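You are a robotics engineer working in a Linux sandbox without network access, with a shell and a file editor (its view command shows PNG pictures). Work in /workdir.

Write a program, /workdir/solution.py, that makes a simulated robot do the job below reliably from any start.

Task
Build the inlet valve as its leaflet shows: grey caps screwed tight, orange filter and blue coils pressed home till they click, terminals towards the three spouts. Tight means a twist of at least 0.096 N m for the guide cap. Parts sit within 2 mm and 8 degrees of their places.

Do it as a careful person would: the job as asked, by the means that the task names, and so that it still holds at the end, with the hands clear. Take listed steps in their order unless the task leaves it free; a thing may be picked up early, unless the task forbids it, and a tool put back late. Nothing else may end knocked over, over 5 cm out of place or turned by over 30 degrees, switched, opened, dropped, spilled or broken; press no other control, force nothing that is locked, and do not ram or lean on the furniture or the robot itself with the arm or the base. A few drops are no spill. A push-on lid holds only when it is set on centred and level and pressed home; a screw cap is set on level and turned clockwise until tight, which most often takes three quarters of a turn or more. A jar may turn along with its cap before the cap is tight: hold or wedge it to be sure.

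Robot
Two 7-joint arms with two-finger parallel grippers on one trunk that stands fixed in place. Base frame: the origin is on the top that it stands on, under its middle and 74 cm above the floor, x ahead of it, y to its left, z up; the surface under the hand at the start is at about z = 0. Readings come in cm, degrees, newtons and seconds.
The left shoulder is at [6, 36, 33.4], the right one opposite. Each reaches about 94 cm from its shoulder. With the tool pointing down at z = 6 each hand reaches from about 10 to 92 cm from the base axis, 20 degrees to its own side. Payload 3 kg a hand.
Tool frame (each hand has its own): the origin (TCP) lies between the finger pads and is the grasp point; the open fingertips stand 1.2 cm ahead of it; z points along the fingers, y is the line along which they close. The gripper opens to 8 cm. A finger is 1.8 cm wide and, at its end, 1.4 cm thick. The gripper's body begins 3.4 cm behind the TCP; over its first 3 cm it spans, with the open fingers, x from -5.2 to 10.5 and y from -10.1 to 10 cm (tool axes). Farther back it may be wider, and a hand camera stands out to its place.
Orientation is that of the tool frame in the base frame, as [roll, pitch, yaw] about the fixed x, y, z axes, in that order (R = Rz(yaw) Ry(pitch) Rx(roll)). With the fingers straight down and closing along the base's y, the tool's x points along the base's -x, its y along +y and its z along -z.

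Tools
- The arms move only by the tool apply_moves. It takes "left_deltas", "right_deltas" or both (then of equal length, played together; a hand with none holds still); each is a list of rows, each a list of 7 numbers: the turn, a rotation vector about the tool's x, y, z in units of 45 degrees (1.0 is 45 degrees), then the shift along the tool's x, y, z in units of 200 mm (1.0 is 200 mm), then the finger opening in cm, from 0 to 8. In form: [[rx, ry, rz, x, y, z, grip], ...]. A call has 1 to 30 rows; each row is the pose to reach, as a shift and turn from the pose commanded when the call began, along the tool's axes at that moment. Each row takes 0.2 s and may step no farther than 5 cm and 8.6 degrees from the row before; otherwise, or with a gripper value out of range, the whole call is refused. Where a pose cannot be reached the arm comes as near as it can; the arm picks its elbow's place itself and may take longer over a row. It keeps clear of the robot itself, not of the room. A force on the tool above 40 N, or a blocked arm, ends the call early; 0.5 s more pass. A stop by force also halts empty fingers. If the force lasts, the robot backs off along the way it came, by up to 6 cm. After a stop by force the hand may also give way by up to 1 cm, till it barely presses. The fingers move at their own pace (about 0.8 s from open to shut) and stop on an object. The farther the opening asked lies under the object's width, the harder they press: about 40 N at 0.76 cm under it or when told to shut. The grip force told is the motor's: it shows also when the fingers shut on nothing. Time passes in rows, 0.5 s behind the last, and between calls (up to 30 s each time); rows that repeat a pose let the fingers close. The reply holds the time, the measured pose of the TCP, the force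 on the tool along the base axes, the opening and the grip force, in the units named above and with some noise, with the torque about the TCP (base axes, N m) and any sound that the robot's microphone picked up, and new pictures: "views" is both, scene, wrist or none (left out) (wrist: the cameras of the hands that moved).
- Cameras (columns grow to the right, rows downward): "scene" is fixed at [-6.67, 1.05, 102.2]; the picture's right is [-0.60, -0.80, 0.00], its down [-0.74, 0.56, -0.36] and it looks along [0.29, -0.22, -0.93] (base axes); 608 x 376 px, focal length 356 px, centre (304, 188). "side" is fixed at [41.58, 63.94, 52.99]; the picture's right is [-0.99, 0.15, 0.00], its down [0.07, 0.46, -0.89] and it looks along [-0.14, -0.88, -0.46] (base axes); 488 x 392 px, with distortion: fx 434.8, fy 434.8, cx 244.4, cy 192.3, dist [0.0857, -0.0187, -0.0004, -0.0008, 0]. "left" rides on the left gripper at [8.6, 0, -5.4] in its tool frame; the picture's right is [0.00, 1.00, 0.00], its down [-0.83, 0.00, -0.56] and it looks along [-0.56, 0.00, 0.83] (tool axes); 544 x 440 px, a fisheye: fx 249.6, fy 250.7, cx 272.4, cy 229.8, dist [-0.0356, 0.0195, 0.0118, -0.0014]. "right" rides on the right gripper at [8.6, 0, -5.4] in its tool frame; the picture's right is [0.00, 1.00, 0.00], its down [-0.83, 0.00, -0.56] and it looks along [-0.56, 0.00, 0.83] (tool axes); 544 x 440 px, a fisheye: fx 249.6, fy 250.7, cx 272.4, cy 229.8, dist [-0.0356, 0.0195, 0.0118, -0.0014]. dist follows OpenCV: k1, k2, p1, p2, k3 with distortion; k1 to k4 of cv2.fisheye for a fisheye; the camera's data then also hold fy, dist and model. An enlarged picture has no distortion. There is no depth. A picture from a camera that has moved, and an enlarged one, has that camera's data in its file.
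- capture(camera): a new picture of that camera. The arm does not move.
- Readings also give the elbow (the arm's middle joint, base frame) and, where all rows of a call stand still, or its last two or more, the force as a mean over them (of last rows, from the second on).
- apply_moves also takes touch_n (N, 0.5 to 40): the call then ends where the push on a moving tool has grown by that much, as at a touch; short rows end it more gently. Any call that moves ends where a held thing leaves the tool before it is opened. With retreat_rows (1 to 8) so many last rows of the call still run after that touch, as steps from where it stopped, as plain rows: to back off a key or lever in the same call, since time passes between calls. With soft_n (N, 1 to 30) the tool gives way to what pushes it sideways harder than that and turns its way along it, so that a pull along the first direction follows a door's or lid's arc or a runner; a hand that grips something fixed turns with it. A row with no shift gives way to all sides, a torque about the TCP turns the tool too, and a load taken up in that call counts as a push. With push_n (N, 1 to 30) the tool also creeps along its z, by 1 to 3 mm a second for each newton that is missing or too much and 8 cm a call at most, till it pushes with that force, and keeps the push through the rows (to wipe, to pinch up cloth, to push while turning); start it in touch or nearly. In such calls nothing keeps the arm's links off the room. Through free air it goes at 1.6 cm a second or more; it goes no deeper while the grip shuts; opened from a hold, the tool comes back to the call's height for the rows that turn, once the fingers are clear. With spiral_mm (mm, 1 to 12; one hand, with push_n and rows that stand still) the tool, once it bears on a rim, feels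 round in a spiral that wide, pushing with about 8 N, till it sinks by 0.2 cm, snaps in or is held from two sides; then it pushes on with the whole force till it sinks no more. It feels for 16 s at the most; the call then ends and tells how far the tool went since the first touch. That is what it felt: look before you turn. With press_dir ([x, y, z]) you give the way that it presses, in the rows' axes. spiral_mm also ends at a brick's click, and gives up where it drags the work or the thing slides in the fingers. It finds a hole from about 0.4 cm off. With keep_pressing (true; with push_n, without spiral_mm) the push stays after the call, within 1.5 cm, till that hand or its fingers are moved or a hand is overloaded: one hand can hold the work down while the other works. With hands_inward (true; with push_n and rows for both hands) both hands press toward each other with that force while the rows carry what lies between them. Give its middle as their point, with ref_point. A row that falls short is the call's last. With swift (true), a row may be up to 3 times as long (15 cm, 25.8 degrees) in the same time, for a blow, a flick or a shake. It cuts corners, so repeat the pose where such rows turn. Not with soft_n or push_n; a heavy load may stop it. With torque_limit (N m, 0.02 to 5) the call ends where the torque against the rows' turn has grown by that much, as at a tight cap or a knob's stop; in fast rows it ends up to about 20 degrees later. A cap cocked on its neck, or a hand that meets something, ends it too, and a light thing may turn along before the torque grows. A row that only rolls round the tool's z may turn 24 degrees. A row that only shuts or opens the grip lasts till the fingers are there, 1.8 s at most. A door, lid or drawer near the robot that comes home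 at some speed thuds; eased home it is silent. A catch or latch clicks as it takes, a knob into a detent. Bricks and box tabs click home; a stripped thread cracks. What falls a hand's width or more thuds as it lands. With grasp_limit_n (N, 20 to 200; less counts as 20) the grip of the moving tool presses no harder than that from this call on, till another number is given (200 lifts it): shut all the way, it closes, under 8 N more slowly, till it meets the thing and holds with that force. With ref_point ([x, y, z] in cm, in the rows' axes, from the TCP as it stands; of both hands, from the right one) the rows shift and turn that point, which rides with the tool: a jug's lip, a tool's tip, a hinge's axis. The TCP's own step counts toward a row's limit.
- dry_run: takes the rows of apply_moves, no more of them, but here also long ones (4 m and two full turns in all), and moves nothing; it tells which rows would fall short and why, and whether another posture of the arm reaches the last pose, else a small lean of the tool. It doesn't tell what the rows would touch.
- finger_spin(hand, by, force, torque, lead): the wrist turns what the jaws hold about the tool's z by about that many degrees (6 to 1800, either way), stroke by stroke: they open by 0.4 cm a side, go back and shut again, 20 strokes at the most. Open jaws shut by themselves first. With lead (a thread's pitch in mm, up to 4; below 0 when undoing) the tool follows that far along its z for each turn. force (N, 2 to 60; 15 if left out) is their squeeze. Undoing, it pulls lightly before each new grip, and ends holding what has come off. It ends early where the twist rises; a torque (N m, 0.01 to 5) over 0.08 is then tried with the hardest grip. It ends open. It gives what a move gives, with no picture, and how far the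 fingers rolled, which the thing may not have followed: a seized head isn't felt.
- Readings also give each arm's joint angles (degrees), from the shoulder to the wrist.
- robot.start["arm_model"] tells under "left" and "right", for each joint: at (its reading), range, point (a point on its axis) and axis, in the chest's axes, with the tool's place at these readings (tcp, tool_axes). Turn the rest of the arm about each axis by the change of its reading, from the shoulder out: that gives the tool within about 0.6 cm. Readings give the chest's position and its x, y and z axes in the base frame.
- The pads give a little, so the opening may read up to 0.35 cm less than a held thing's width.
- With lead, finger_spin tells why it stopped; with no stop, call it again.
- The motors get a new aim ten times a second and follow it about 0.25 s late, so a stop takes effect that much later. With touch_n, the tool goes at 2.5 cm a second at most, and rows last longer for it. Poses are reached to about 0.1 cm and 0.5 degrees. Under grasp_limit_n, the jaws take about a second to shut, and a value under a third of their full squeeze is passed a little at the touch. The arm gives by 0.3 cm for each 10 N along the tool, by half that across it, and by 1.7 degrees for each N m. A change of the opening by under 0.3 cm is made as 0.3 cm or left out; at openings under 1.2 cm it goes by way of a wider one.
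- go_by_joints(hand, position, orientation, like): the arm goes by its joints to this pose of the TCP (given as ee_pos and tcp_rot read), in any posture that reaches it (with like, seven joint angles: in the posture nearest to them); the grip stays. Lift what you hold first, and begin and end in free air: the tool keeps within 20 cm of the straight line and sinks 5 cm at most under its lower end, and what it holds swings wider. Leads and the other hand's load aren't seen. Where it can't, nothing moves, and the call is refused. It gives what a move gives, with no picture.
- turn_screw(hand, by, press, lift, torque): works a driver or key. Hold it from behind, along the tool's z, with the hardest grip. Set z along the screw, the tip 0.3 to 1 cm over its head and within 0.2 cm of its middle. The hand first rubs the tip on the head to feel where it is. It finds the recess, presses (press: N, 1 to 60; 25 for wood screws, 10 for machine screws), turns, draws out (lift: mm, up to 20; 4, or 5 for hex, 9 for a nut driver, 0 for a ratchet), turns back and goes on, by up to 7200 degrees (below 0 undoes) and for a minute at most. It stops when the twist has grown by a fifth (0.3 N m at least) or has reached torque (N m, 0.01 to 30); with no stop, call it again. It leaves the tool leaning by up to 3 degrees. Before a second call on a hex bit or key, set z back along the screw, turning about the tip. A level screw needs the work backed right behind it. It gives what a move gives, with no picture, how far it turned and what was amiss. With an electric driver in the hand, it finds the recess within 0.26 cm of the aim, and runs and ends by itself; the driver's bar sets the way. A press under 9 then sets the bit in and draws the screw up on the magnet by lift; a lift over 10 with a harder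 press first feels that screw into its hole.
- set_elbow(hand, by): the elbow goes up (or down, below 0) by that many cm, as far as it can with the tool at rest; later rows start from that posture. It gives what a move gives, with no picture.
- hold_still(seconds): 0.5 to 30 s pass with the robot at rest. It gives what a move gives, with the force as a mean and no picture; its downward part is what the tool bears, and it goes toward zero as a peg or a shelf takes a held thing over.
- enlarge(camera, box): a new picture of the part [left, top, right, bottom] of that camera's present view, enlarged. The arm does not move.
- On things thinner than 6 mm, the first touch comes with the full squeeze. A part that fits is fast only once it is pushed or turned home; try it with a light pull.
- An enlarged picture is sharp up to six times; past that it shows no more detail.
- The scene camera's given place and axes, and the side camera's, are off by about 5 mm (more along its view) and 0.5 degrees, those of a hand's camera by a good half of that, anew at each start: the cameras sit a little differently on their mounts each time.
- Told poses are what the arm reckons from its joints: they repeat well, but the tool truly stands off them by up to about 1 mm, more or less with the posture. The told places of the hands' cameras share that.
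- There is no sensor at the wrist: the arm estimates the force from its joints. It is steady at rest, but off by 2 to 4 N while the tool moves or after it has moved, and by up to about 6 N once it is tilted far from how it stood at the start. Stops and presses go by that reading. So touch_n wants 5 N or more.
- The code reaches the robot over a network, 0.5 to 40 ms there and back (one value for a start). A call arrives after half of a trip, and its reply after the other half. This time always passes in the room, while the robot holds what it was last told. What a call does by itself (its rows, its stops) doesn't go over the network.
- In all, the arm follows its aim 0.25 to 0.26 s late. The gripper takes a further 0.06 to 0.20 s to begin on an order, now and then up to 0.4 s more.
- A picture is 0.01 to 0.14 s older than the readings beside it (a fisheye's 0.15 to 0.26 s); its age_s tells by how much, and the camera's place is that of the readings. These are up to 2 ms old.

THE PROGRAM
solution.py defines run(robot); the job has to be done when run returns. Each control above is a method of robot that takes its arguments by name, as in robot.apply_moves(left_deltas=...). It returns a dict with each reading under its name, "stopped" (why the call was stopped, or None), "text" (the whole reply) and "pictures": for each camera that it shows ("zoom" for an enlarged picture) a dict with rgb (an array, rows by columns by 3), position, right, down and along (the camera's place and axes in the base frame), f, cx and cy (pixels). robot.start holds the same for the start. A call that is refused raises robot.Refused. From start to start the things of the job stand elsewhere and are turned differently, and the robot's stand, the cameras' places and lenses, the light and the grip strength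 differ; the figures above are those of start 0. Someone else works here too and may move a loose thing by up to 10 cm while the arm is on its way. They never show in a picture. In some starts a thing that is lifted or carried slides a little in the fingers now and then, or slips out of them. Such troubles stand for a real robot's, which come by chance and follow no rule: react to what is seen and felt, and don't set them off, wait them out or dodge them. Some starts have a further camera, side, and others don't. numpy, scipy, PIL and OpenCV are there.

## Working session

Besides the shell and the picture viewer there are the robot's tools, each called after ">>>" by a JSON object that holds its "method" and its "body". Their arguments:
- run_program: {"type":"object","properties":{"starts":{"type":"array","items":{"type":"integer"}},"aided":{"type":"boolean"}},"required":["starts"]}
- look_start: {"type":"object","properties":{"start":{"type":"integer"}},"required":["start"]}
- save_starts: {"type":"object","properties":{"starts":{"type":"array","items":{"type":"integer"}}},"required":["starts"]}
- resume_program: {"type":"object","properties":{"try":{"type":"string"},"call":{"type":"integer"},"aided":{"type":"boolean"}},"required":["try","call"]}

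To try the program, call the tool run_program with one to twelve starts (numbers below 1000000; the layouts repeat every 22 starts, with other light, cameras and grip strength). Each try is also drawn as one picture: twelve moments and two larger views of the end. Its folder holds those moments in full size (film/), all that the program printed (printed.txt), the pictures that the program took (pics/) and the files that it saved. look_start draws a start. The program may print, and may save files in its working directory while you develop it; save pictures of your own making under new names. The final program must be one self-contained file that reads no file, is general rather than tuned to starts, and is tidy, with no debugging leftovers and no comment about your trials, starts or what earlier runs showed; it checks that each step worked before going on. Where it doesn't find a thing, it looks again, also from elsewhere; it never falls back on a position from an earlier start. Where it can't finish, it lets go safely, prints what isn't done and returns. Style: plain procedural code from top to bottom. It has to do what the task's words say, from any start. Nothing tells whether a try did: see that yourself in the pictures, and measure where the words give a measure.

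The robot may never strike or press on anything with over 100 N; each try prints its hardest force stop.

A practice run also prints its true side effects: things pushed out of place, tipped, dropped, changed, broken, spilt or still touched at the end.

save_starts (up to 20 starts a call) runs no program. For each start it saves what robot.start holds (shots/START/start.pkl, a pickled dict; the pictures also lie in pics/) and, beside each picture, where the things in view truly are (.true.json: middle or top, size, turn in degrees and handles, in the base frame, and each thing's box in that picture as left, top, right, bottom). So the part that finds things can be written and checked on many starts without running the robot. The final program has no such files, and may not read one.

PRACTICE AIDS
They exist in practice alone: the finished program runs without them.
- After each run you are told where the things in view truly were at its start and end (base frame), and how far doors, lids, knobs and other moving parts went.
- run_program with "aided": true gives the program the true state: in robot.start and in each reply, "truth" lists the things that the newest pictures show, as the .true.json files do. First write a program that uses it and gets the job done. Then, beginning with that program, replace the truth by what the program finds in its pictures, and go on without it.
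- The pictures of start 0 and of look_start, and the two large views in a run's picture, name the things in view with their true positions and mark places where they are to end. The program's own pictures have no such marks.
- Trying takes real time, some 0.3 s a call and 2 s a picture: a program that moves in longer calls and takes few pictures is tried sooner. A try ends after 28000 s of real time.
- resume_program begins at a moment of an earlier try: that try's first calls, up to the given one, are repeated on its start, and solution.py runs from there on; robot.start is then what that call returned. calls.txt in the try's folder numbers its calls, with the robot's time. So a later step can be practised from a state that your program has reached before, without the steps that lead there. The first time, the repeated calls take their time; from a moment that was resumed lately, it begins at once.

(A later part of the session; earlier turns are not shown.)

```bash
cd /workdir && cat src/g_work.py
```

```text
# ---------------------------------------------------------------- taking a part and setting it down

NEARBY = [(0, 0)] + [(0.3, yaw) for yaw in range(0, 360, 90)]


def look_at(hand, part):
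    """Finds a loose part again from close by; one that is gone, or that the hand keeps failing at, is forgotten."""
    kind, place = part["kind"], middle(part)
    view, found = close_view(hand, place, RADII[kind] + 2), [(0, part["pose"])]
    if part.get("propped") or part.get("moves") and tilt_of(part) > 1:
        found.append(best_fit(view, part, [turn(Z, yaw)[:3, 0] * far for far, yaw in NEARBY], ON_BENCH))
    score, part["pose"] = (0, None) if part.get("propped") else search(view, kind, place, 1.5)
    if score > 0.5:
        share = fit([view], part, ON_BENCH if tilt_of(part) < 1 else (0.3, 0.3, 0.1, 4, 4, 8))
        found.append((share, at_rest(kind, part["pose"])[1]))
    share, part["pose"] = max(found, key=lambda result: result[0])
    part["looks"] = part.get("looks", 0) + 1
    if share < 0.4 or part["looks"] > 4:
        forget(part)
        bench["last seen"] = place
        raise Trouble(f"a {kind} is not where it was thought to be")


def grips_part(hand, width):
    return 0.3 * width < now[hand + "_opening"] < width + 0.4 and now[hand + "_gripper_force"] > 1


def go_in(act):
    """Takes the hand along an act's way to the pose over its goal."""
    unfinished.append(act["goal"])
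    travel(act["hand"], act["posture"])
    for frame in act["way"][1:-1]:
        move(act["hand"], frame)


def withdraw(hand, height, back=Z):
    """Takes the hand back and up to a height, gently at first."""
    move(hand, pose(2 * back) @ tool(hand), pace=1.0, touch_n=15)
    if tool(hand)[2, 3] < height - 0.5:
        move(hand, pose(back * (height - tool(hand)[2, 3]) / back[2]) @ tool(hand))


def way_back(act):
    """The shift from an act's goal to the pose before it."""
    return act["way"][-2][:3, 3] - act["goal"][:3, 3]


def go_out(act):
    """Takes the hand back along the way by which it came."""
    withdraw(act["hand"], act["way"][-2][2, 3], unit(way_back(act)))
    for frame in act["way"][-3::-1]:
        move(act["hand"], frame)
    unfinished.pop()


def adapted(plan, earlier):
    """A planned grasp, now that its part is seen in another pose than earlier: made anew, or else kept as it was.

    None if neither will do.
    """
    hand, part, goal = plan["hand"], plan["part"], plan["goal"]
    anew = (grasp_of(part, plan["hold"], *plan["manner"]) if "hold" in plan
            else dict(plan, goal=part["pose"] @ inv(earlier) @ goal))
    if anew is None or norm(spin_of(inv(goal) @ anew["goal"])) > 20 or angle_between(
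            anew["inside"][:3, 2], plan["inside"][:3, 2]) > 20:
        return None
    over = pose(way_back(plan)) @ anew["goal"]
    joints, good = glided(hand, joints_of(hand)[None], tool(hand), over)
    if good[0] and glided(hand, joints, over, anew["goal"])[1][0] and add_room(anew) < np.inf:
        return anew
    slide = goal[:3, :3].T @ (middle(part) - carry(earlier, MIDDLES[part["kind"]]))
    kept = dict(plan, inside=pose(slide * (1, 0, 1)) @ plan["inside"], span=plan["span"] + 2 * abs(slide[1]), fits=False)
    return kept if norm(slide) < 0.6 and add_bite(dict(kept, askew=kept["span"])) + add_room(kept) < np.inf else None


def take(plan):
    """Goes to a part, looks at it and lifts it, unless it turns out to need another plan."""
    hand, part, earlier = plan["hand"], plan["part"], plan["part"]["pose"]
    set_opening(hand, plan["opening"])
    go_in(plan)
    look_at(hand, part)
    grasp = adapted(plan, earlier)
    if grasp is None:
        return
    goal = grasp["goal"]
    if grasp["opening"] != plan["opening"]:
        set_opening(hand, grasp["opening"])
    move(hand, pose(way_back(plan)) @ goal)
    for far in (3, 0.5):
        lower(hand, pose(far * unit(way_back(plan))) @ goal)
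    if glide(hand, goal, pace=0.15, touch_n=8)["stopped"]:
        if norm(tool(hand)[:3, 3] - goal[:3, 3]) > 0.3:
            raise Trouble(f"the fingers are held up over the {part['kind']}")
        ease_off(hand)
    set_opening(hand, 0.0, grasp_limit_n=20 if part["kind"] == "diaphragm" else 200)
    fits = plan["fits"] and grasp["fits"]
    if not fits and grasp["width"] + 0.3 < now[hand + "_opening"] < min(2 * RADII[part["kind"]], grasp["opening"] - 0.3):
        inside = inv(goal) @ part["pose"]
        grasp.update(width=now[hand + "_opening"], inside=pose(-carry(inside, MIDDLES[part["kind"]]) * Y) @ inside)
    if not grips_part(hand, grasp["width"]):
        set_opening(hand, grasp["opening"])
        raise Trouble(f"the fingers did not close on the {part['kind']}")
    missed = (inv(tool(hand)) @ goal)[:3, 3] * (1, 0, 1)
    held.update(hand=hand, kind=part["kind"], width=grasp["width"], inside=pose(missed) @ grasp["inside"],
                fits=fits, misses=0, moves=part.get("moves", 0) + 1)
    forget(part)
    go_out(plan)
    look_at_held()


def check_grip():
    hand, kind = held["hand"], held["kind"]
    if not grips_part(hand, held["width"]):
        bench["last seen"] = tool(hand)[:3, 3]
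        held.clear()
        raise Trouble(f"the {kind} has left the fingers")


def look_at_held():
    """Sees whether the part is still in the fingers, and whether it has slid in them."""
    let_settle()
    check_grip()
    hand, kind = held["hand"], held["kind"]
    frame = tool(hand)
    squashed = frame @ np.diag([1, now[hand + "_opening"] / held["width"] if kind == "diaphragm" else 1, 1, 1])
    part = dict(kind=kind, pose=squashed @ held["inside"])
    view = close_view(hand, middle(part), RADII[kind] + 0.8)
    across = unit(np.cross(frame[:3, 1], middle(part) - camera_of(view)[:3, 3]))
    share, seen = best_fit(view, part, [across * slide for slide in (0, 0.25, -0.25, 0.5, -0.5)],
                           (0.12, 0.03, 0.12, 0.5, 3, 0.5), axes=frame[:3, :3])
    seen = inv(squashed) @ seen
    slide = (carry(seen, MIDDLES[kind]) - carry(held["inside"], MIDDLES[kind])) * (1, 0, 1)
    swivel = spin_of(seen @ inv(held["inside"]))[1]
    if share > 0.4 and (abs(dot(frame[:3, :3] @ slide, across)) > 0.13 or abs(swivel) > 3):
        centre = pose(carry(held["inside"], MIDDLES[kind]))
        held["inside"] = pose(slide) @ centre @ turn(Y, swivel) @ inv(centre) @ held["inside"]


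def ease_off(hand):
    """Takes back most of the push with which the hand bears on something; a pull would undo a catch."""
    push = now[hand + "_force"][2]
    if push > 10:
        back = steps_between(tool(hand), raised(tool(hand), 0.03 * (push - 7)), 0.3, 8)
        command("apply_moves", **rows_for(hand, back))


def let_go():
    """Opens the fingers, and returns the part's kind and pose."""
    hand = held["hand"]
    part = dict(kind=held["kind"], pose=tool(hand) @ held["inside"])
    ease_off(hand)
    set_opening(hand, held["width"] + RELEASE)
    held.clear()
    return part


def set_down():
    """Stands the held part on a free spot of the bench."""
    act = plan_put_down()
    if act is None:
        raise Trouble(f"there is no room to set the {held['kind']} down")
    hand, goal = act["hand"], act["goal"]
    go_in(act)
    lower(hand, raised(goal, 2))
    look_at_held()
    glide(hand, raised(goal, -min(0.3, lowest_point(goal, held["width"]) - 0.05)), pace=0.15, touch_n=6)
    check_grip()
    width, moves = held["width"], held["moves"]
    part = let_go()
    things.append(dict(settled(part["kind"], part["pose"]), moves=moves))
    set_opening(hand, min(8.0, max(width + 2, 2 * HALVES[part["kind"]][1] + 1)))
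    move(hand, tool(hand) @ pose(-2 * Z), pace=1.0)
    go_out(act)


# ---------------------------------------------------------------- fitting a part

TWIST = 0.15  # in N m, at which a cap is taken to be tight; 0.096 is asked for
PITCH = 2  # of a cap's thread, in mm
LEAST_TURN, MOST_TURN = 270, 1080  # that a cap takes till it is tight


def check_fitted(hand, part):
    """Looks whether a fitted part is in the pose that it should have; one that has snapped in is surely there."""
    kind, home, centre = part["kind"], part["pose"], middle(part)
    view = close_view(hand, centre, RADII[kind] + 1)
    share = fit([view], part, (0.08, 0.08, 0.3, 4, 4, 4), widths=(0.25, 0.15, 0.1, 0.06, 0.04, 0.03))
    off, sight = middle(part) - centre, unit(centre - camera_of(view)[:3, 3])
    if share < (0.55 if kind == "diaphragm" else 0.4) and not FITS[kind]["push"]:
        forget(part)
        raise Trouble(f"a {kind} is not at its place")
    if share > 0.55 and (norm(off - 0.6 * dot(off, sight) * sight) > 0.3 or norm(spin_of(inv(home) @ part["pose"])) > 7):
        del part["place"]
        raise Trouble(f"a {kind} does not sit right")
    part["pose"] = home


def seen_shift(hand, place):
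    """How far from its reckoned position a place of the valve is seen to be; what belongs under it is checked."""
    kind, x, y = place
    under = part_at(({"plunger": "diaphragm", "cap": "plunger", "coil": "cap"}.get(kind), x, y))
    if kind in ("plunger", "cap") and not part_at(place):
        check_fitted(hand, under)
    guide = under if kind in ("plunger", "coil") else all_of("valve")[0]
    reckoned, target = guide["pose"], home_of(place)[:3, 3]
    share = fit([close_view(hand, target, 2.8)], guide, (0.15, 0.15, 0.05, 0.1, 0.1, 0.1))
    shift, guide["pose"] = carry(guide["pose"] @ inv(reckoned), target) - target, reckoned
    if share < 0.3:
        raise Trouble(f"the place for the {kind} does not look as it should")
    return pose(shift)


def snapped():
    """Whether a catch was heard to take, and not to let go again."""
    sounds = " ".join(heard)
    return max(sounds.rfind("snap"), sounds.rfind("click")) > sounds.rfind("pop")


def press_home(hand, goal, kind):
    """Lowers the held part till it touches, feels for the hole if it is on the rim, pushes, and tells if it is in."""
    entry, rest, push = (FITS[kind][name] for name in ("entry", "rest", "push"))

    def left():
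        return tool(hand)[2, 3] - goal[2, 3] - rest

    lower(hand, raised(goal, entry + 0.6))
    heard.clear()
    glide(hand, raised(goal, -0.3), pace=0.12, touch_n=6)
    check_grip()
    for width in (3, 5):
        if left() > 0.22 and not snapped():
            stand(hand, 3, push_n=10, spiral_mm=width)
    if left() > 0.22 or not push:
        return left() <= 0.22
    for force in (push, 30):
        if not snapped():
            stand(hand, 8, push_n=force)
    return snapped()


def stroke(hand, cap, way, start):
    """Gives a cap a part of a turn, clockwise if way is 1, and tells whether its twist has stopped the fingers."""
    reply = command("finger_spin", hand=hand, by=way * STROKE, force=60, torque=TWIST, lead=way * PITCH)
    cap["turned"] += way * abs(reply["fingers rolled"])
    stopped, posture = reply["stopped"] or "", joints_of(hand)
    set_opening(hand, max(now[hand + "_opening"], 1.8))
    move(hand, start)
    if "passed its limit" in stopped or "blocked" in stopped:
        refused[hand].append(posture)
        raise Trouble("the arm can't turn the cap in this posture")
    return "torque" in stopped or "too hard" in stopped


def tighten(hand, cap):
    """Turns a cap till it is tight, or till the arm needs another posture. One that jams at once is undone."""
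    start = tool(hand)
    while not cap["tight"] and cap["turned"] < MOST_TURN:
        cap["tight"] = stroke(hand, cap, 1, start)
        joints = joints_of(hand)
        if leeway(joints) < 5 or not glided(hand, joints[None], start, start @ turn(Z, STROKE + 20))[1][0]:
            break
    if cap["tight"] and cap["turned"] < LEAST_TURN:
        for _ in range(LEAST_TURN // STROKE + 1):
            stroke(hand, cap, -1, start)
        del cap["place"]
        raise Trouble("the cap jams on its thread")
    if not cap["tight"] and cap["turned"] >= MOST_TURN:
        del cap["place"]
        raise Trouble("the cap turns and does not get tight")


def return_to(cap):
    """Takes the fingers to a cap that is on its thread but not tight, and goes on turning it."""
    hand, grip = usable[0], grasp_of(cap, 0, 0)
    act = plan_fitting(hand, grip, cap["place"], [thing for thing in things if thing is not cap])
    if act is None:
        raise Trouble("there is no way to get at a cap")
    set_opening(hand, grip["width"] + 1.4)
    travel(hand, act["posture"])
    goal = seen_shift(hand, cap["place"]) @ act["goal"]
    move(hand, act["way"][1])
    lower(hand, raised(goal, 3))
    lower(hand, raised(goal, 0.2))
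    tighten(hand, cap)
    withdraw(hand, act["way"][1][2, 3])


def insert(place):
    """Fits the held part at its place."""
    hand, kind = held["hand"], held["kind"]
    act = plan_fitting(hand, held, place, things)
    if act is None or held["misses"] > 1:
        held["fits"] = False
        return
    travel(hand, act["posture"])
    home, over = seen_shift(hand, place) @ act["home"], act["way"][1]
    move(hand, over)
    held["misses"] += 1
    lower(hand, raised(home @ inv(held["inside"]), FITS[kind]["entry"] + 1.2))
    look_at_held()
    if not press_home(hand, home @ inv(held["inside"]), kind):
        raise Trouble(f"the {kind} does not go in")
    if not FITS[kind]["push"]:
        check_grip()
    let_go()
    part = dict(kind=kind, pose=home, propped=True, place=place, turned=0, tight=kind != "cap")
    things.append(part)
    if kind == "cap":
        tighten(hand, part)
    withdraw(hand, over[2, 3])
    if FITS[kind]["push"] and not snapped():
        del part["place"]
        raise Trouble(f"the {kind} has come loose again")
    if kind != "cap":
        check_fitted(hand, part)
    part["pose"] = home_of(place) @ turn(Z, spin_of(inv(home_of(place)) @ home)[2])


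# ---------------------------------------------------------------- the job

MOST_STEPS, MOST_TROUBLES, MOST_SECONDS = 150, 25, 5000


def endangered_parts():
    """The parts that the growing valve would put out of reach."""
    parts = [part for kind in FITS for part in loose(kind) if not part.get("safe")]
    for part in parts:
        part["safe"] = bool(when_due(part["kind"], plan_fetch, [part]))
    return [part for part in parts if not part["safe"]]


def plan_any_fetch(parts):
    fallen = [part for part in parts if part.get("propped")]
    return (plan_fetch(parts) or plan_fetch(fallen, ways_to_take=rough_grasps)
            or plan_fetch(parts, ways_to_take=stretched_grasps) or plan_fetch(parts, ways_to_take=rough_grasps))


def plan_to_free(parts):
    """A grasp of one of these parts to set it out anew, or else of a part that is in the way of one."""
    plan, known = plan_any_fetch(parts), list(things)
    for part in parts if plan is None else []:
        around = [near for kind in FITS for near in loose(kind) if 0 < norm(middle(near) - middle(part)) < 14]
        for near in around:
            forget(near)
        alone = around and plan_any_fetch([part])
        things[:] = known
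        plan = plan or alone and plan_any_fetch([near for near in around if hand_gap(alone["goal"], alone["opening"], [near]) < 0.3])
    return plan or None


def next_step(place):
    """Does the next thing that is needed to fill a place."""
    slack_caps = [cap for cap in all_of("cap") if "place" in cap and not cap["tight"]]
    if slack_caps:
        return_to(slack_caps[0])
        return
    if held:
        if held["fits"] and held["kind"] == place[0]:
            insert(place)
        else:
            set_down()
        return
    for kind in FITS:
        if len(all_of(kind)) < COUNTS[kind] and (kind not in given_up or kind == place[0] and not loose(kind)):
            look_for(kind)
    due = [part for part in loose(place[0]) if middle(part)[2] > 3.5] or loose(place[0])
    plan = place == PLACES[0] and plan_to_free(endangered_parts()) or plan_direct(due, place) or plan_to_free(due)
    if plan is None:
        for part in due:
            forget(part)
            bench["last seen"] = middle(part)
        raise Trouble(f"there is no way to take a {place[0]}")
    take(plan)


def recover():
    """After a trouble: notes a part that has left the fingers, lets go of one that is fast, and lifts the hands."""
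    command("hold_still", seconds=1)
    if held and not grips_part(held["hand"], held["width"]):
        bench["last seen"] = tool(held["hand"])[:3, 3]
        held.clear()
    for hand in HANDS:
        for _ in range(2):
            if tool(hand)[2, 3] < HOVERS[-1] - 1:
                stopped = glide(hand, raised(tool(hand), HOVERS[-1] - tool(hand)[2, 3]), pace=1.0, touch_n=15)["stopped"]
                if stopped and held.get("hand") == hand:
                    part = let_go()
                    things.append(dict(part, propped=True))


def worked(step, *arguments):
    """Does a step and tells whether it went without trouble."""
    try:
        step(*arguments)
    except Trouble as trouble:
        print(trouble)
        attempted(recover)
        return False
    return True


def build():
    """Fills one place after another."""
    troubles = 0
    for _ in range(MOST_STEPS):
        if next_place() and troubles < MOST_TROUBLES and now["time_s"] < MOST_SECONDS:
            troubles += not worked(next_step, next_place())


def leave_here():
    """Lowers the held part till it rests on whatever is under it, and lets go."""
    hand = held["hand"]
    glide(hand, raised(tool(hand), 0.2 - lowest_point(tool(hand), held["width"])), pace=1.0, touch_n=6)
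    let_go()
    withdraw(hand, HOVER)


def clear_hands():
    """Puts down what is still held and parks the arms."""
    for step in (set_down, set_down, leave_here):
        if held:
            worked(step)
    for hand in usable:
        attempted(swing, hand, PARKED)


def run(given_robot):
    global robot
    robot = given_robot
    now.update(robot.start, settled=True)
    for hand in HANDS:
        asked[hand], mount[hand] = 8.0, np.eye(4)
        lenses[hand] = view_of(robot.start["pictures"][hand], hand)
    for hand in HANDS:
        attempted(rise, hand, 38)
    if worked(take_stock) and worked(choose_builder):
        build()
    clear_hands()
    missing = [place[0] for place in PLACES if not part_at(place)]
    missing += ["tightening a cap" for cap in all_of("cap") if "place" in cap and not cap["tight"]]
    print("Not done: " + ", ".join(missing) if missing else "The valve is built.")
```

```bash
cd /workdir && cat src/f_plan.py
```

```text
# ---------------------------------------------------------------- where the parts belong

# For each kind, in the leaflet's order: the height of its foot when it is home, how far above that it begins
# to enter and how far above it it comes to rest, the push in N that snaps it in, and how it may be turned.
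ANY_YAW = range(0, 360, 15)
FITS = {"filter": dict(foot=3.1, entry=1.4, rest=0.7, push=20, yaws=(90, 270)),
        "diaphragm": dict(foot=3.15, entry=0.45, rest=0, push=0, yaws=ANY_YAW),
        "plunger": dict(foot=3.6, entry=0.85, rest=0, push=0, yaws=ANY_YAW),
        "cap": dict(foot=2.9, entry=2.7, rest=0.3, push=0, yaws=ANY_YAW),
        "coil": dict(foot=4.7, entry=2.85, rest=0.5, push=30, yaws=(180,))}
PLACES = [("filter", INLET, 0.0)] + [(kind, 0.0, y) for kind in list(FITS)[1:] for y in sorted(SEATS, key=abs)]


def home_of(place, yaw=None):
    kind, x, y = place
    yaw = FITS[kind]["yaws"][0] if yaw is None else yaw
    return all_of("valve")[0]["pose"] @ pose((x, y, FITS[kind]["foot"])) @ turn(Z, yaw)


def part_at(place):
    return next((thing for thing in things if thing.get("place") == place), None)


def loose(kind):
    return [thing for thing in all_of(kind) if "place" not in thing]


def next_place():
    return next((place for place in PLACES if not part_at(place)), None)


def when_due(kind, planner, *arguments):
    """Makes a plan with the valve as it will stand when the turn of a kind of part has come."""
    count, due = len(things), list(FITS)[:list(FITS).index(kind) + 1]
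    if kind != next_place()[0]:
        things.extend([dict(kind=place[0], pose=home_of(place)) for place in PLACES if place[0] in due and not part_at(place)])
    plan = planner(*arguments)
    del things[count:]
    return plan


# ---------------------------------------------------------------- choosing how to take a part and where to put it

# A hold: its place on the part, the line along which the fingers close (None for any), the width between
# them, how far it lies ahead of the TCP, how far it extends to the sides, how far askew the fingers may
# come, and a handicap. With a handicap under 1 the part can be fitted. The cap's last hold pinches the
# edge of its skirt as it lies; the coil's last one is on the ends of its terminals.
HOLDS = {"filter": [((0, 0, 2.45), Y, 0.4, 0.5, 0.5, 45, 0), ((0, 0, 2.45), X, 1.5, 0.5, 0, 0, 0.9),
                    ((0, 0, 1.4), None, 2.4, 0.5, 0, 0, 1)],
         "diaphragm": [((0, 0, 1.0), None, 1.2, 0.9, 0, 0, 0), ((0, 0, 0.15), None, 2.4, 0.6, 0, 0, 2)],
         "plunger": [((0, 0, 2.1), None, 0.7, 0.5, 0.5, 45, 0)],
         "cap": [((0, 0, 3.25), None, 1.15, 0.5, 0.8, 45, 0), ((0, 0, 0.6), None, 3.58, 0.6, 0.3, 0, 2),
                 ((-1.5, 0, 0.6), Z, 1.2, 0.9, 0.5, 30, 2)],
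         "coil": [((0, 0, 1.9), Y, 3.24, 0.6, 0.8, 45, 0), ((0.25, 0, 2.2), X, 3.3, 0.97, 0.8, 15, 3),
                  ((0.7, 0, 1.8), X, 4.2, 0.5, 0.6, 45, 5)]}
STEADY_TILT = {"filter": 22, "diaphragm": 54, "plunger": 8, "cap": 47, "coil": 25}  # from which it rights itself
LYING_TILT = {"filter": 79, "diaphragm": 121, "plunger": 90, "cap": 110.5, "coil": 90}
LYING_COST = 10  # of a part that has to be taken once more to stand it up
PICK_LEANS = (0, 10, -10, 20, -20, 30, -30, -40, -50)
STRETCHED = list(product((0, 10, 15, 20, 25, 30, 35, -20, -30, -40, -45, -50, -55),
                         ((0, 0), (1, 0), (-1, 0), (0, 10), (0, -10), (0, 20), (0, -20))))
EDGES = [(1, 0.65), (1, 0.3), (1, 0), (0.5, 0), (0, 0)]
FALLEN = list(product((*PICK_LEANS, 35), ((0, 0), (0, 0.65), (0, -0.65)), [(0, 0)], (False, True)))
FLAT = ("filter", "coil")
PUT_LEANS = range(-65, 40, 5)
STROKE = 90  # by how much the wrist turns a cap at a time
RELEASE = 0.6  # by how much the fingers open to let go
fitting_costs = {}  # for each place and hold, what it costs the building hand to get there


def lowest_point(frame, opening):
    return (hand_model(round(opening, 1))[1] @ frame[2, :3]).min() + frame[2, 3]


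def turn_onto(first, second):
    """The least turn that takes one direction to another."""
    return turn(unit(np.cross(first, second)), angle_between(first, second))


def line_of(part, hold, yaw):
    """The line across a hold along which fingers close that have their camera about towards yaw."""
    across, axes, wanted = HOLDS[part["kind"]][hold][1], part["pose"][:3, :3], pointing_down(yaw)[:3, 1]
    if across is None and abs(axes[2, 2]) > 0.9:
        return wanted
    line = unit(np.cross(axes[:, 2], Z)) if across is None else axes @ across
    return line if dot(line, wanted) > 0 else -line


def grasp_of(part, hold, yaw, skew=0, lean=0, edge=(0, 0), side=(0, 0), shallow=False):
    """How the fingers would close on one of a part's holds, clear of the bench; None if they can't.

    Fingers that come askew or rolled turn the part into line as they close. With an edge they take the hold
    near its end and with the edge of the pads. With a side they open wide and draw it in, or come rolled.
    A shallow grasp is with their very tips.
    """
    spot, _, width, depth, extent, _, handicap = HOLDS[part["kind"]][hold]
    line = line_of(part, hold, yaw)
    ahead = unit(np.cross(Z, line))
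    centre = pose(carry(part["pose"], spot) + edge[0] * extent * ahead * (part["kind"] in FLAT or tilt_of(part) > 45))
    goal = centre @ pointing_down(heading(ahead) + skew, lean) @ turn(X, side[1]) @ pose((edge[1], 0, -depth))
    span = width + angle_between(line, goal[:3, 1]) / 22
    aside = side[0] * (6.9 - span) / 2
    back = np.clip(np.inf if shallow else (0.2 - lowest_point(goal, span + 1)) / -goal[2, 2], 0, 1.1 - depth)
    if lowest_point(goal @ pose(-back * Z), span + 1) < 0.1 or abs(line[2]) > 0.75:
        return None
    gripped = centre @ turn_onto(line, goal[:3, 1]) @ inv(centre) @ part["pose"]
    return dict(part=part, kind=part["kind"], hold=hold, manner=(yaw, skew, lean, edge, side, shallow), width=width,
                goal=goal @ pose((0, aside, -back)), inside=inv(goal @ pose(-back * Z)) @ gripped,
                askew=span, span=span + 2 * abs(aside), fits=handicap < 1 and lean == skew == 0 and tilt_of(part) <= 15,
                cost=handicap + abs(lean) / 20 + span - width + abs(skew) / 12 + norm(edge) * 2 + abs(aside)
                + abs(side[1]) / 8 + 2 * shallow)


def is_clear(grasp):
    return grasp is not None and hand_gap(grasp["goal"], grasp["span"] + 0.6, []) > 0.1


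def bearings(part, step, more_skew=0):
    """The holds of a part, with the yaws and skews from which the fingers may come."""
    for hold, (_, across, _, _, _, most_skew, _) in enumerate(HOLDS[part["kind"]]):
        yaw, most = heading(np.cross(Z, line_of(part, hold, 0))), max(most_skew, more_skew)
        if across is None and abs(part["pose"][2, 2]) > 0.9:
            yield from product([hold], range(0, 360, step), [0])
        else:
            yield from product([hold], (yaw, yaw + 180), range(-most, most + 1, step))


def grasps(part):
    """The plain ways to take a part."""
    fallen = tilt_of(part) > 15 and (part["kind"] != "cap" or part.get("propped"))
    manners = FALLEN if fallen else [(lean,) for lean in PICK_LEANS]
    return filter(is_clear, (grasp_of(part, *bearing, *manner) for bearing in bearings(part, 15) for manner in manners))


def stretched_grasps(part):
    """The ways to take a part that lies in a corner."""
    for bearing, (lean, side), shallow, sign in product(bearings(part, 5, 10), STRETCHED, (False, True), (1, -1)):
        options = (grasp_of(part, *bearing, lean, (sign * a, sign * b), side, shallow) for a, b in EDGES[:len(EDGES) + min(sign, 0)])
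        yield from takewhile(is_clear, options)


@lru_cache(maxsize=None)
def skin_of(kind):
    """Points all over a part's surface, and the normals there, which fan out along its edges."""
    grid = MIDDLES[kind] + np.stack(np.meshgrid(*[np.arange(-half, half, 0.1) for half in HALVES[kind] + 0.4], indexing="ij"), -1)
    gaps = distances(SHAPES[kind], grid).min(-1)
    shell = (gaps > 0.15) & (gaps < 0.28)
    normals = unit(np.stack(np.gradient(gaps), -1)[shell])
    return grid[shell] - gaps[shell, None] * normals, normals


def pinch(kind, inside):
    """Where the pads meet a part that lies so between them, and the angle of the wedge that it makes there."""
    points, normals = skin_of(kind)
    points = carry(inside, points)
    met = (np.abs(points[:, 0]) < 0.75) & (points[:, 2] < 1.13)
    if not met.any():
        return np.zeros((2, 3)), 180
    points, normals = points[met], normals[met] @ inside[:3, :3].T
    faces = [side * points[:, 1] > (side * points[:, 1]).max() - 0.03 for side in (1, -1)]
    squarest = [side * normals[face][(side * normals[face, 1]).argmax()] for side, face in zip((1, -1), faces)]
    return np.array([points[face].mean(0) for face in faces]), angle_between(*squarest)


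def rough_grasps(part):
    """The ways to pinch a part just as it lies, wherever it sticks out."""
    top = pose((*middle(part)[:2], top_of(part)))
    for yaw, lean, ahead, deep in product(range(0, 360, 15), (0, 25, -25), (0, 0.7, -0.7, 1.3, -1.3), (0.5, 0.8, 1.3, 2)):
        goal = top @ pointing_down(yaw, lean) @ pose((ahead, 0, deep - 1.2))
        ends, wedge = pinch(part["kind"], inv(goal) @ part["pose"])
        goal, width, slant = goal @ pose(ends.mean(0) * Y), np.ptp(ends[:, 1]), angle_between(ends[0] - ends[1], Y)
        if max(wedge, slant) < 35:
            yield dict(part=part, kind=part["kind"], goal=goal, inside=inv(goal) @ part["pose"], width=width, askew=width,
                       span=width, daring=0.9, cost=abs(lean) / 20 + abs(ahead) + slant / 8 + 3 * ends[:, 2].max())


def add_bite(act):
    """The cost of a grasp that may squeeze the part out, or turn it away with the finger that meets it first."""
    ends, wedge = pinch(act["kind"], act["inside"])
    wedge = max(wedge, pinch(act["kind"], inv(act["goal"]) @ act["part"]["pose"])[1])
    lopsided = act["span"] > act["askew"] and abs(carry(act["inside"], MIDDLES[act["kind"]])[0]) > 0.75
    return np.inf if abs(np.ptp(ends[:, 1]) - act["width"]) > 0.15 or wedge > 32 or lopsided else (wedge / 20) ** 2


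def add_room(act):
    """Chooses how wide to open for a grasp, and tells the cost of a tight way in."""
    kind, goal, others = act["kind"], act["goal"], [thing for thing in things if thing is not act["part"]]
    gripped = dict(kind=kind, pose=goal @ act["inside"])
    if gap_between(*hand_model(round(act["width"] + 0.3, 1)), goal, gripped) < 0.05 or (act["span"] > act["width"] + 0.2 and any(
            gap_between(SHAPES[kind], HULLS[kind], gripped["pose"], thing) < 0 for thing in others)):
        return np.inf
    least = np.inf
    for slack in (0.8, 0.5, 0.3):
        opening = min(8.0, act["span"] + 2 * slack)
        gap = min(hand_gap(goal, opening, others, act.get("daring", 0)),
                  gap_between(*hand_model(round(opening, 1)), goal, act["part"]) + 0.05)
        cost = 8 * max(0, 0.6 - min(gap, slack)) if gap > 0.1 else np.inf
        if cost < least:
            least, act["opening"] = cost, opening
        if gap > slack - 0.3 or gap < -0.6:
            break
    return least


def plan_fitting(hand, grip, place, obstacles):
    """The act that takes a part, held so, to its place."""
    def add_gap(act):
        gap = hand_gap(act["goal"], grip["width"] + RELEASE, obstacles)
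        return 2 * max(0, 0.5 - gap) if gap > 0.05 else np.inf

    homes = [home_of(place, yaw) for yaw in FITS[place[0]]["yaws"]]
    return cheapest([dict(cost=0, hand=hand, home=home, goal=home @ inv(grip["inside"]), target=home[:3, 3],
                          after=[home @ turn(Z, -STROKE) @ inv(grip["inside"])] * (place[0] == "cap"))
                     for home in homes], add_gap, add_sighting)


def plan_direct(parts, place):
    """The best grasp of one of these parts with which the building hand can fit it at once."""
    def add_fitting(act):
        key = place, act["hold"], len(FITS[act["kind"]]["yaws"]) == 1 and act["inside"][0, 0] > 0
        if key not in fitting_costs:
            fitting = plan_fitting(act["hand"], act, place, all_of("valve"))
            fitting_costs[key] = fitting["cost"] / 2 if fitting else np.inf
        return fitting_costs[key]

    return cheapest([dict(grasp, hand=usable[0]) for part in parts for grasp in grasps(part) if grasp["fits"]],
                    add_fitting, add_room, add_descent)


def put_downs(grip):
    """The best ways to stand a part up that is held so, or else to lay it down: cost and tool pose."""
    kind, choices = grip["kind"], []
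    for lean in PUT_LEANS:
        frame = resting(kind, pose(axes=(pointing_down(0, lean) @ grip["inside"])[:3, :3]), (0, 0))
        tilt, goal = angle_between(frame[:3, 2], Z), frame @ inv(grip["inside"])
        if lowest_point(goal, grip["width"]) > 0.15:
            lying = LYING_COST + abs(tilt - LYING_TILT[kind]) / 10
            choices.append((abs(lean) / 40 + (tilt / 10 if tilt <= STEADY_TILT[kind] else lying), goal))
    return sorted(choices, key=lambda choice: choice[0])[:4]


def plan_fetch(parts, standing=False, ways_to_take=grasps):
    """The best grasp, by either hand, with which to set one of these parts out anew, standing if that is asked."""
    def add_put_down(act):
        cost = min((cost for cost, _ in put_downs(act)), default=np.inf)
        return cost if cost < LYING_COST else np.inf if standing else cost + LYING_COST * act["part"].get("moves", 0)

    return cheapest([dict(grasp, hand=hand, fits=False, cost=grasp["cost"] + (hand != usable[0]))
                     for part in parts for grasp in ways_to_take(part) for hand in usable],
                    add_bite, add_put_down, add_room, add_descent)


def free_spots():
    """Places on the bare bench, each with its cost, the roomiest near the valve first."""
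    grid = map_grid(2)
    room = np.minimum(ndimage.distance_transform_edt(bench["bare"])[::2, ::2] + 4, free_space(grid + 4 * Z))
    for solids, frame in [(SHAPES["stand"], np.eye(4))] + [(SHAPES[thing["kind"]], thing["pose"]) for thing in things]:
        room = np.minimum(room, distances(solids, carry(inv(frame), grid + 0.5 * Z)).min(-1))
    cost = np.maximum(0, 10 - room) ** 2 / 10 + norm(grid - middle(all_of("valve")[0]), axis=-1) / 15
    cost[(room < 3.5) | ~ndimage.binary_erosion(bench["bare"], iterations=2)[::2, ::2]] = np.inf
    while np.isfinite(cost.min()):
        best = np.unravel_index(cost.argmin(), cost.shape)
        yield cost[best], tuple(grid[best])
        cost[norm(grid - grid[best], axis=-1) < 3] = np.inf


@lru_cache(maxsize=None)
def ease_at(hand, spot):
    """What it costs a hand to come straight down to a spot of the bench."""
    act = cheapest([dict(cost=0, hand=hand, goal=pose(spot + 2 * Z) @ pointing_down(yaw)) for yaw in range(0, 360, 90)],
                   add_descent)
    return act["cost"] if act else np.inf


def settled(kind, frame):
    """The part as it will rest when it is let go in this pose and tips about its lowest point."""
    axis, hull = frame[:3, 2], carry(frame, HULLS[kind])
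    pivot = pose(hull[hull[:, 2] < hull[:, 2].min() + 0.05].mean(0))
    attitude = turn_onto(axis, Z) @ pose(axes=frame[:3, :3])
    if angle_between(axis, Z) > STEADY_TILT[kind]:
        attitude = turn(Z, heading(axis)) @ turn(Y, LYING_TILT[kind])
    tipped = pivot @ turn_onto(axis, attitude[:3, 2]) @ inv(pivot) @ frame
    return dict(kind=kind, pose=resting(kind, attitude, carry(tipped, MIDDLES[kind])))


def plan_put_down():
    """The act that sets the held part down where it can be taken well for its next step."""
    hand, kind, known = held["hand"], held["kind"], {}
    place = next(place for place in PLACES if place[0] == kind and not part_at(place))

    def add_ease(act):
        return min(ease_at(usable[0], act["spot"]), 20) / 2 + min(ease_at(hand, act["spot"]), 12) / 2

    def add_gap(act):
        gap = hand_gap(act["goal"], min(8, held["width"] + 2), things)
        return 2 * max(0, 1.5 - gap) if gap > 0.1 else np.inf

    def add_prospect(act):
        part = settled(kind, act["goal"] @ held["inside"])
        upright = tilt_of(part) < 1
        key = act["spot"], upright, not (upright and FITS[kind]["yaws"] is ANY_YAW) and act["yaw"]
        if key not in known:
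            known[key] = when_due(kind, plan_direct, [part], place) if upright else when_due(kind, plan_fetch, [part], True)
        return known[key]["cost"] / 3 if known[key] else np.inf

    leans = put_downs(held)
    acts = [dict(cost=cost + more, hand=hand, goal=pose(spot) @ turn(Z, yaw) @ goal, spot=spot, yaw=yaw)
            for cost, spot in islice(free_spots(), 80) for more, goal in leans for yaw in range(0, 360, 30)]
    return cheapest(acts, add_ease, add_gap, add_descent, add_prospect) or cheapest(acts, add_gap, add_descent)


def choose_builder():
    """Puts first the hand that gets at all of the valve most easily."""
    def hardest(hand):
        acts = [cheapest([dict(cost=0, hand=hand, target=home_of(place)[:3, 3],
                               goal=pose(home_of(place)[:3, 3] + 2.5 * Z) @ pointing_down(yaw))
                          for yaw in range(0, 360, 90)], add_sighting) for place in PLACES[:4]]
        return max(act["cost"] if act else np.inf for act in acts)

    costs = {hand: hardest(hand) for hand in usable}
    if not np.isfinite(list(costs.values())).any():
        raise Trouble("neither hand can work at the valve")
    usable.sort(key=costs.get)
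```

```bash
cd /workdir && cat src/a_geometry.py
```

```text
"""Builds the inlet valve: filter, diaphragms, plungers, guide caps, coils.

Lengths are in cm and angles in degrees. A pose is a 4 x 4 matrix in the base frame. A thing is a
dict with its kind and its pose; its own frame has the origin in the middle of its underside and z
along its axis. The program maps the bench with the hand cameras, finds each part, stands it up
where that is needed, carries it to the valve, feels it into place and looks at the result.
"""
import heapq
from functools import lru_cache
from itertools import islice, product, takewhile

import cv2
import numpy as np
from numpy.linalg import inv, norm
from scipy import ndimage
from scipy.sparse.csgraph import dijkstra
from scipy.spatial.distance import cdist
from scipy.spatial.transform import Rotation

# ---------------------------------------------------------------- the robot

HANDS = ("left", "right")
SHOULDER = {"left": np.array([6.0, 36.0, 33.4]), "right": np.array([6.0, -36.0, 33.4])}
MIRROR = {"left": -1.0, "right": 1.0}
LIMITS = np.array([[-164, 164], [-99, 99], [-164, 164], [6, 174], [-164, 164], [-33, 179], [-209, 119]], float)
LINK_OFFSET = (0, 0, 0, 8.25, -8.25, 0, 8.8)
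LINK_LENGTH = (0, 0, 31.6, 0, 38.4, 0, 0)
LINK_TWIST = (0, -1, 1, 1, -1, 1, 1)
TOOL_LENGTH = 20.7
CAMERA = np.array([8.6, 0.0, -5.4])  # in the tool frame
CAMERA_SLANT = 34.3  # of its view to the fingers
PARKED = np.array([0.0, -25.0, 0.0, 100.0, 0.0, 90.0, 0.0])

# Balls that cover an arm: link, centre in the link's frame, radius. The hand's come last.
ARM_BALLS = [
    (0, 0, -7, 0, 6), (0, 0, -3, 0, 6), (0, 0, 0, -11, 6), (0, 0, 0, -17, 6),
    (1, 0, 0, 3, 6), (1, 0, 0, 7, 7), (1, 0, -11, 0, 6), (1, 0, -17, 0, 6),
    (2, 0, 0, -5, 6), (2, 0, 0, -10, 6), (2, 8.25, 6, 0, 6), (2, 8.25, 2, 0, 6),
    (3, 0, 0, 2, 6), (3, 0, 0, 6, 6), (3, -8.25, 10, 0, 6), (3, -7, 5.5, 0, 6),
    (4, 0, 0, -22, 6), (4, 0, 5, -18, 5), (4, 0, 8, -13, 4), (4, 0, 9, -7, 4), (4, 0, 4.5, 0, 5.5),
    (4, 0, 8, 0, 5), (5, 0, 0, -0.5, 5.2), (5, 8.8, 3.5, 0, 4.8), (5, 8.8, -1.5, 0, 4.8),
    (6, 0, 0, -13.5, 4.7), (6, 0, 5.5, -12.5, 3.2), (6, 0, -5.5, -12.5, 3.2)]
HAND_BALLS = [(6, 0, y, z, 3.1) for y in (-7.5, -3.75, 0, 3.75, 7.5) for z in (-5.7, -8.2)] + [
    (6, -3.2, 0, -7.5, 2.8), (6, 8.9, 0, -6.5, 2.1), (6, 5, 0, -8.5, 1.5),
    (6, 0, -4.5, -1, 2.4), (6, 0, 4.5, -1, 2.4), (6, 0, 0, 1.1, 2.3)]
BALLS = np.array(ARM_BALLS + HAND_BALLS, float)
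BALL_LINK = BALLS[:, 0].astype(int)
OF_HAND = np.arange(len(BALLS)) >= len(ARM_BALLS)
BALL_PAIRS = np.array([(first, second) for first, second in product(range(len(BALLS)), repeat=2)
                       if BALL_LINK[second] - BALL_LINK[first] >= (3 if first == 5 else 4) or first < 19 and OF_HAND[second]]).T

# ---------------------------------------------------------------- shapes

# A solid is an upright prism: centre x, y, half sides x, y, corner radius, bore radius, foot, top, colour.
# A ROUGH one only stands for the room that something takes up: its edges are not looked for.
PLAIN, GREY, DARK, LIGHT, ORANGE, BLUE, WOOD, BENCH, ROUGH = range(9)


def drum(radius, foot, top, colour=PLAIN, bore=0.0, x=0.0, y=0.0):
    return x, y, 0, 0, radius, bore, foot, top, colour


def block(xs, ys, zs, colour=PLAIN, corner=0.0, bore=0.0):
    return (np.mean(xs), np.mean(ys), np.ptp(xs) / 2 - corner, np.ptp(ys) / 2 - corner, corner, bore,
            min(zs), max(zs), colour)


SEATS = (5.2, 0.0, -5.2)
INLET = 5.6
SHAPES = {kind: np.array(solids, float) for kind, solids in {
    "filter": [drum(0.95, 0, 1.3), drum(1.2, 1.3, 1.5, ORANGE),
               block((-0.75, 0.75), (-0.2, 0.2), (1.5, 2.8), ORANGE)],
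    "diaphragm": [drum(1.2, 0, 0.3, DARK), drum(0.6, 0.3, 1.3, LIGHT, bore=0.42)],
    "plunger": [drum(0.35, 0, 2.6), drum(0.235, 2.6, 3.2)],
    "cap": [drum(1.79, 0, 0.95, GREY, bore=1.5), drum(1.79, 0.95, 1.2, GREY), drum(1.1, 1.2, 1.8, GREY),
            drum(0.575, 1.8, 4.65, GREY)],
    "coil": [block((-0.75, 0.75), (-1.62, 1.62), (0, 2.8), LIGHT, bore=0.6),
             block((-1.4, 1.4), (-1.5, 1.5), (0.12, 2.68), BLUE, corner=0.3, bore=0.6),
             block((1.4, 1.9), (-1.1, 1.1), (1.2, 2.37), BLUE),
             block((1.9, 2.8), (0.23, 0.87), (1.76, 1.84)), block((1.9, 2.8), (-0.87, -0.23), (1.76, 1.84))],
    "rack": [block((-6, 6), (-1.6, 1.6), (0, 1.2), WOOD)],
    "valve": [block((-5.1, 7.93), (-10.82, 10.82), (0, 1.02), LIGHT),
              block((-0.72, 0.72), (-8, 8), (1, 2.51)), block((0, INLET - 1.1), (-0.72, 0.72), (1, 2.51)),
              drum(1.33, 1, 4.34, bore=1.0, x=INLET)]
    + [block((-1, 1), (8 * side, 10.6 * side), (1, 2.9), ROUGH) for side in (-1, 1)]
    + [solid for y in SEATS for solid in (
        drum(1.7, 1, 2.9, y=y), drum(1.43, 2.9, 3.58, bore=1.23, y=y), drum(0.36, 3.12, 3.13, DARK, y=y),
        block((-4.3, -1.5), (y - 0.55, y + 0.55), (1.3, 2.5), ROUGH))],
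    "stand": [block((-11, 7.5), (-4.5, 4.5), (0, 12), corner=2)]
    + [solid for y in (-36, 36) for solid in (
        drum(7.4, 0, 4, x=6, y=y), drum(0, 6.7, 14, x=6, y=y),
        block((-10, 5), (y - 9.8, y + 9.8), (0, 3), corner=1),
        block((-9, 5), (y - 7.5, y + 7.5), (3, 12), corner=3))],
}.items()}
STAND_MARGINS = np.array([2.0] + [1.0, 10.15, 1.0, 1.5] * 2)  # that the robot keeps from the solids of its stand
CAMERA_POLE = np.array([[0.0, 0.0, 10.0], [-20.0, 0.0, 85.0]])


def hand_solids(opening):
    """The gripper in its tool frame; the two fingertips come first."""
    half = opening / 2
    fingers = [block((-x, x), (side * (half + inner), side * (half + outer)), zs)
               for x, inner, outer, zs in ((0.88, 0, 1.45, (-0.55, 1.2)), (0.95, 0.75, 2.05, (-1.4, -0.55)),
                                           (1.05, 0.75, 2.65, (-3.4, -1.4))) for side in (-1, 1)]
    return np.array(fingers + [block((-2.6, 2.6), (-10.2, 10.2), (-10.3, -3.4), corner=1),
                               block((-5.2, -2.6), (-2.5, 2.5), (-10, -4.6)),
                               block((7.2, 9.7), (-1.3, 1.3), (-7.8, -5.2)),
                               block((9.7, 10.6), (-1.3, 1.3), (-7.8, -6.2)),
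                               block((2.6, 6.8), (-0.6, 0.6), (-10.3, -6))])


# ---------------------------------------------------------------- what is known at present

X, Y, Z = np.eye(3)
robot = None
now = {}  # the latest readings
asked = {}  # the opening asked of each hand
refused = {hand: [] for hand in HANDS}  # postures that the robot would not go to or on from
unfinished = []  # the goals that a hand has set out for without getting its work there done
given_up = set()  # the kinds of part of which one has been looked for in vain
heard = []  # the sounds that the microphone has picked up
held = {}  # the part that a hand holds, with its pose in the tool frame
lenses = {}  # a first picture of each hand's camera, for its data
mount = {}  # how far each hand's camera sits off its told place
bench_tint = {}  # the colour of the bench in each hand's camera
things = []  # the valve, the rack and the parts that lie about or are fitted
bench = {}  # the map: the walls, and whatever else stands on the bench
usable = []  # the hands whose cameras are calibrated; the first one builds the valve


class Trouble(Exception):
    """A step that did not work out and may be tried again."""


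# ---------------------------------------------------------------- geometry

def dot(a, b):
    return (a * b).sum(-1)


def unit(v):
    return v / (norm(v, axis=-1, keepdims=True) + 1e-12)


def angle_between(a, b):
    return np.degrees(np.arccos(np.clip(dot(unit(a), unit(b)), -1, 1)))


def heading(direction):
    return np.degrees(np.arctan2(direction[1], direction[0]))


def pose(place=(0, 0, 0), axes=np.eye(3)):
    result = np.eye(4)
    result[:3, :3], result[:3, 3] = axes, place
    return result


def turn(axis, degrees):
    return pose(axes=Rotation.from_rotvec(axis * degrees, degrees=True).as_matrix())


def spin_of(change):
    return Rotation.from_matrix(change[:3, :3]).as_rotvec(degrees=True)


def carry(frame, points):
    return np.asarray(points) @ frame[:3, :3].T + frame[:3, 3]


def raised(frame, height):
    return pose(height * Z) @ frame


def pointing_down(yaw, lean=0.0):
    """The tool's attitude with its camera towards yaw; a lean above zero lowers the camera."""
    return turn(Z, yaw) @ turn(X, 180) @ turn(Y, -lean)


def distances(solids, points):
    """The signed distance of each point to each solid."""
    off = points[..., None, :2] - solids[:, :2]
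    out = np.abs(off) - solids[:, 2:4]
    ox, oy = out[..., 0], out[..., 1]
    side = np.hypot(np.maximum(ox, 0), np.maximum(oy, 0)) + np.minimum(np.maximum(ox, oy), 0) - solids[:, 4]
    side = np.where(solids[:, 5] > 0, np.maximum(side, solids[:, 5] - np.hypot(off[..., 0], off[..., 1])), side)
    up = np.maximum(solids[:, 6] - points[..., None, 2], points[..., None, 2] - solids[:, 7])
    return np.hypot(np.maximum(side, 0), np.maximum(up, 0)) + np.minimum(np.maximum(side, up), 0)


def edges_of(solids, spacing):
    """Points along the edges of solids, each with the edge's direction."""
    rows = []
    for x, y, hx, hy, radius, bore, foot, top, _ in solids:
        rim = []
        for r, ax, ay in ((radius, hx, hy), (bore, 0, 0)):
            count = 4 * int(np.ceil(np.pi * r / 2 / spacing))
            for a in (np.arange(count) + 0.5) * 2 * np.pi / max(count, 1):
                c, s = np.cos(a), np.sin(a)
                rim.append((r * c + ax * np.sign(c), r * s + ay * np.sign(s), -s, c))
        for side in (-1, 1):
            rim += [(t, side * (hy + radius), 1, 0) for t in spread(-hx, hx, spacing)]
            rim += [(side * (hx + radius), t, 0, 1) for t in spread(-hy, hy, spacing)]
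        rows += [(x + u, y + v, z, du, dv, 0) for u, v, du, dv in rim for z in (foot, top)]
        if radius == 0:
            rows += [(x + u, y + v, z, 0, 0, 1) for u in (-hx, hx) for v in (-hy, hy)
                     for z in spread(foot, top, spacing)]
    return np.array(rows)


def spread(low, high, spacing):
    count = int(np.ceil((high - low) / spacing))
    return low + (np.arange(count) + 0.5) * (high - low) / max(count, 1)


def corners_of(solids):
    return np.array([(x + u * (hx + 0.7 * r), y + v * (hy + 0.7 * r), z) for x, y, hx, hy, r, _, foot, top, _ in solids
                     for u in (-1, 1) for v in (-1, 1) for z in (foot, top)])


HULLS = {kind: np.vstack([edges_of(solids, 0.5)[:, :3], corners_of(solids)]) for kind, solids in SHAPES.items()}
MIDDLES = {kind: (hull.min(0) + hull.max(0)) / 2 for kind, hull in HULLS.items()}
HALVES = {kind: np.ptp(hull, axis=0) / 2 for kind, hull in HULLS.items()}
RADII = {kind: norm(hull - MIDDLES[kind], axis=1).max() for kind, hull in HULLS.items()}


def middle(thing):
    return carry(thing["pose"], MIDDLES[thing["kind"]])


def resting(kind, attitude, place):
    """The pose of a part in this attitude that touches the bench, its middle over place."""
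    centre = carry(attitude, MIDDLES[kind])
    return pose((place[0] - centre[0], place[1] - centre[1], -carry(attitude, HULLS[kind])[:, 2].min())) @ attitude


def tilt_of(thing):
    return angle_between(thing["pose"][:3, 2], Z)


# ---------------------------------------------------------------- kinematics

LINKS = np.array([pose(offset * X) @ turn(X, 90 * twist) @ pose(length * Z)
                  for offset, twist, length in zip(LINK_OFFSET, LINK_TWIST, LINK_LENGTH)])


def joint_signs(hand):
    m = MIRROR[hand]
    return np.array([m, 1, m, -1, m, -1, m])


def link_frames(hand, joints):
    """Axes and origins of the seven links for each posture; the last is the tool's."""
    angles = np.radians(np.atleast_2d(joints) * joint_signs(hand) + [0, 0, 0, 0, 0, 180, 180])
    turns = np.zeros((len(angles), 7, 4, 4)) + np.eye(4)
    turns[..., 0, 0] = turns[..., 1, 1] = np.cos(angles)
    turns[..., 1, 0], turns[..., 0, 1] = np.sin(angles), -np.sin(angles)
    frames = LINKS @ turns
    for j in range(1, 7):
        frames[:, j] = frames[:, j - 1] @ frames[:, j]
    frames[:, 6, :, 3] += TOOL_LENGTH * frames[:, 6, :, 2]
    return frames[..., :3, :3], frames[..., :3, 3] + SHOULDER[hand]


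def tool_at(hand, joints):
    axes, origins = link_frames(hand, joints)
    return pose(origins[0, 6], axes[0, 6])


def postures(hand, goal):
    """The postures that reach a pose, for all settings of the last joint in steps."""
    last = np.tile(np.arange(LIMITS[6, 0] + 2, LIMITS[6, 1], 5.0), 4)
    wrist_side = np.repeat([1, 1, -1, -1], len(last) // 4)
    shoulder_side = np.repeat([1, -1, 1, -1], len(last) // 4)
    t7 = np.radians(MIRROR[hand] * last + 180)[:, None]
    x6, y6 = np.cos(t7) * goal[:3, 0] - np.sin(t7) * goal[:3, 1], -goal[:3, 2]
    span = goal[:3, 3] + TOOL_LENGTH * y6 - LINK_OFFSET[6] * x6 - SHOULDER[hand]
    length = norm(span, axis=1)
    upper, fore = np.hypot(LINK_LENGTH[2], LINK_OFFSET[3]), np.hypot(LINK_LENGTH[4], LINK_OFFSET[3])
    upper_bend, fore_bend = np.arctan2(LINK_OFFSET[3], LINK_LENGTH[2]), np.arctan2(LINK_OFFSET[3], LINK_LENGTH[4])
    with np.errstate(invalid="ignore"):
        t4 = np.arccos((upper ** 2 + fore ** 2 - length ** 2) / (2 * upper * fore)) - np.pi - upper_bend - fore_bend
        beta = np.arccos((fore ** 2 + length ** 2 - upper ** 2) / (2 * fore * length)) + fore_bend
        dx, dy = dot(span, x6), dot(span, y6)
        t6 = np.pi / 2 - np.arctan2(dy, dx) - wrist_side * np.arccos(length * np.cos(beta) / np.hypot(dx, dy))
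    s6, c6, s4, c4 = (f(t)[:, None] for t in (t6, t4) for f in (np.sin, np.cos))
    z5, x5 = s6 * x6 + c6 * y6, c6 * x6 - s6 * y6
    x4 = -unit(span - dot(span, z5)[:, None] * z5)
    z4 = np.cross(x4, z5)
    z3, x3 = s4 * x4 + c4 * z5, c4 * x4 - s4 * z5
    angles = np.stack([np.arctan2(shoulder_side * z3[:, 1], shoulder_side * z3[:, 0]),
                       shoulder_side * np.arccos(np.clip(z3[:, 2], -1, 1)),
                       np.arctan2(-shoulder_side * z4[:, 2], -shoulder_side * x3[:, 2]), t4,
                       np.arctan2(-dot(x5, z4), dot(x5, x4)), t6 - np.pi, t7[:, 0]], 1)
    joints = (np.degrees(angles) * joint_signs(hand) + 180) % 360 - 180
    joints[:, 6] = last
    return joints[leeway(joints) > 0]


def leeway(joints):
    """How far the tightest joint is from the end of its range."""
    return np.minimum(joints - LIMITS[:, 0], LIMITS[:, 1] - joints).min(-1)


def jacobians(hand, axes, origins):
    """How the tool moves for each joint; a radian of its turn counts as 20 cm."""
    spins = axes[..., 2] * joint_signs(hand)[:, None]
    return np.concatenate([np.cross(spins, origins[:, 6:] - origins), 20 * spins], -1)


def follow(hand, joints, goal):
    """Where postures end when the tool goes straight to a pose nearby, and how far each falls short."""
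    for _ in range(4):
        axes, origins = link_frames(hand, joints)
        spin = np.cross(axes[:, 6].transpose(0, 2, 1), goal[:3, :3].T).sum(1) / 2
        short = np.hstack([goal[:3, 3] - origins[:, 6], 20 * spin])
        rates = jacobians(hand, axes, origins)
        step = rates @ np.linalg.solve(rates.transpose(0, 2, 1) @ rates + 0.5 * np.eye(6), short[..., None])
        joints = joints + np.degrees(np.clip(step[..., 0], -0.3, 0.3))
    return joints, norm(short, axis=1)


def tool(hand):
    return pose(now[hand + "_ee_pos"], Rotation.from_euler("xyz", now[hand + "_tcp_rot"], degrees=True).as_matrix())


def joints_of(hand):
    return np.array(now[hand + "_joint angles"], float)


def other(hand):
    return HANDS[1 - HANDS.index(hand)]
```

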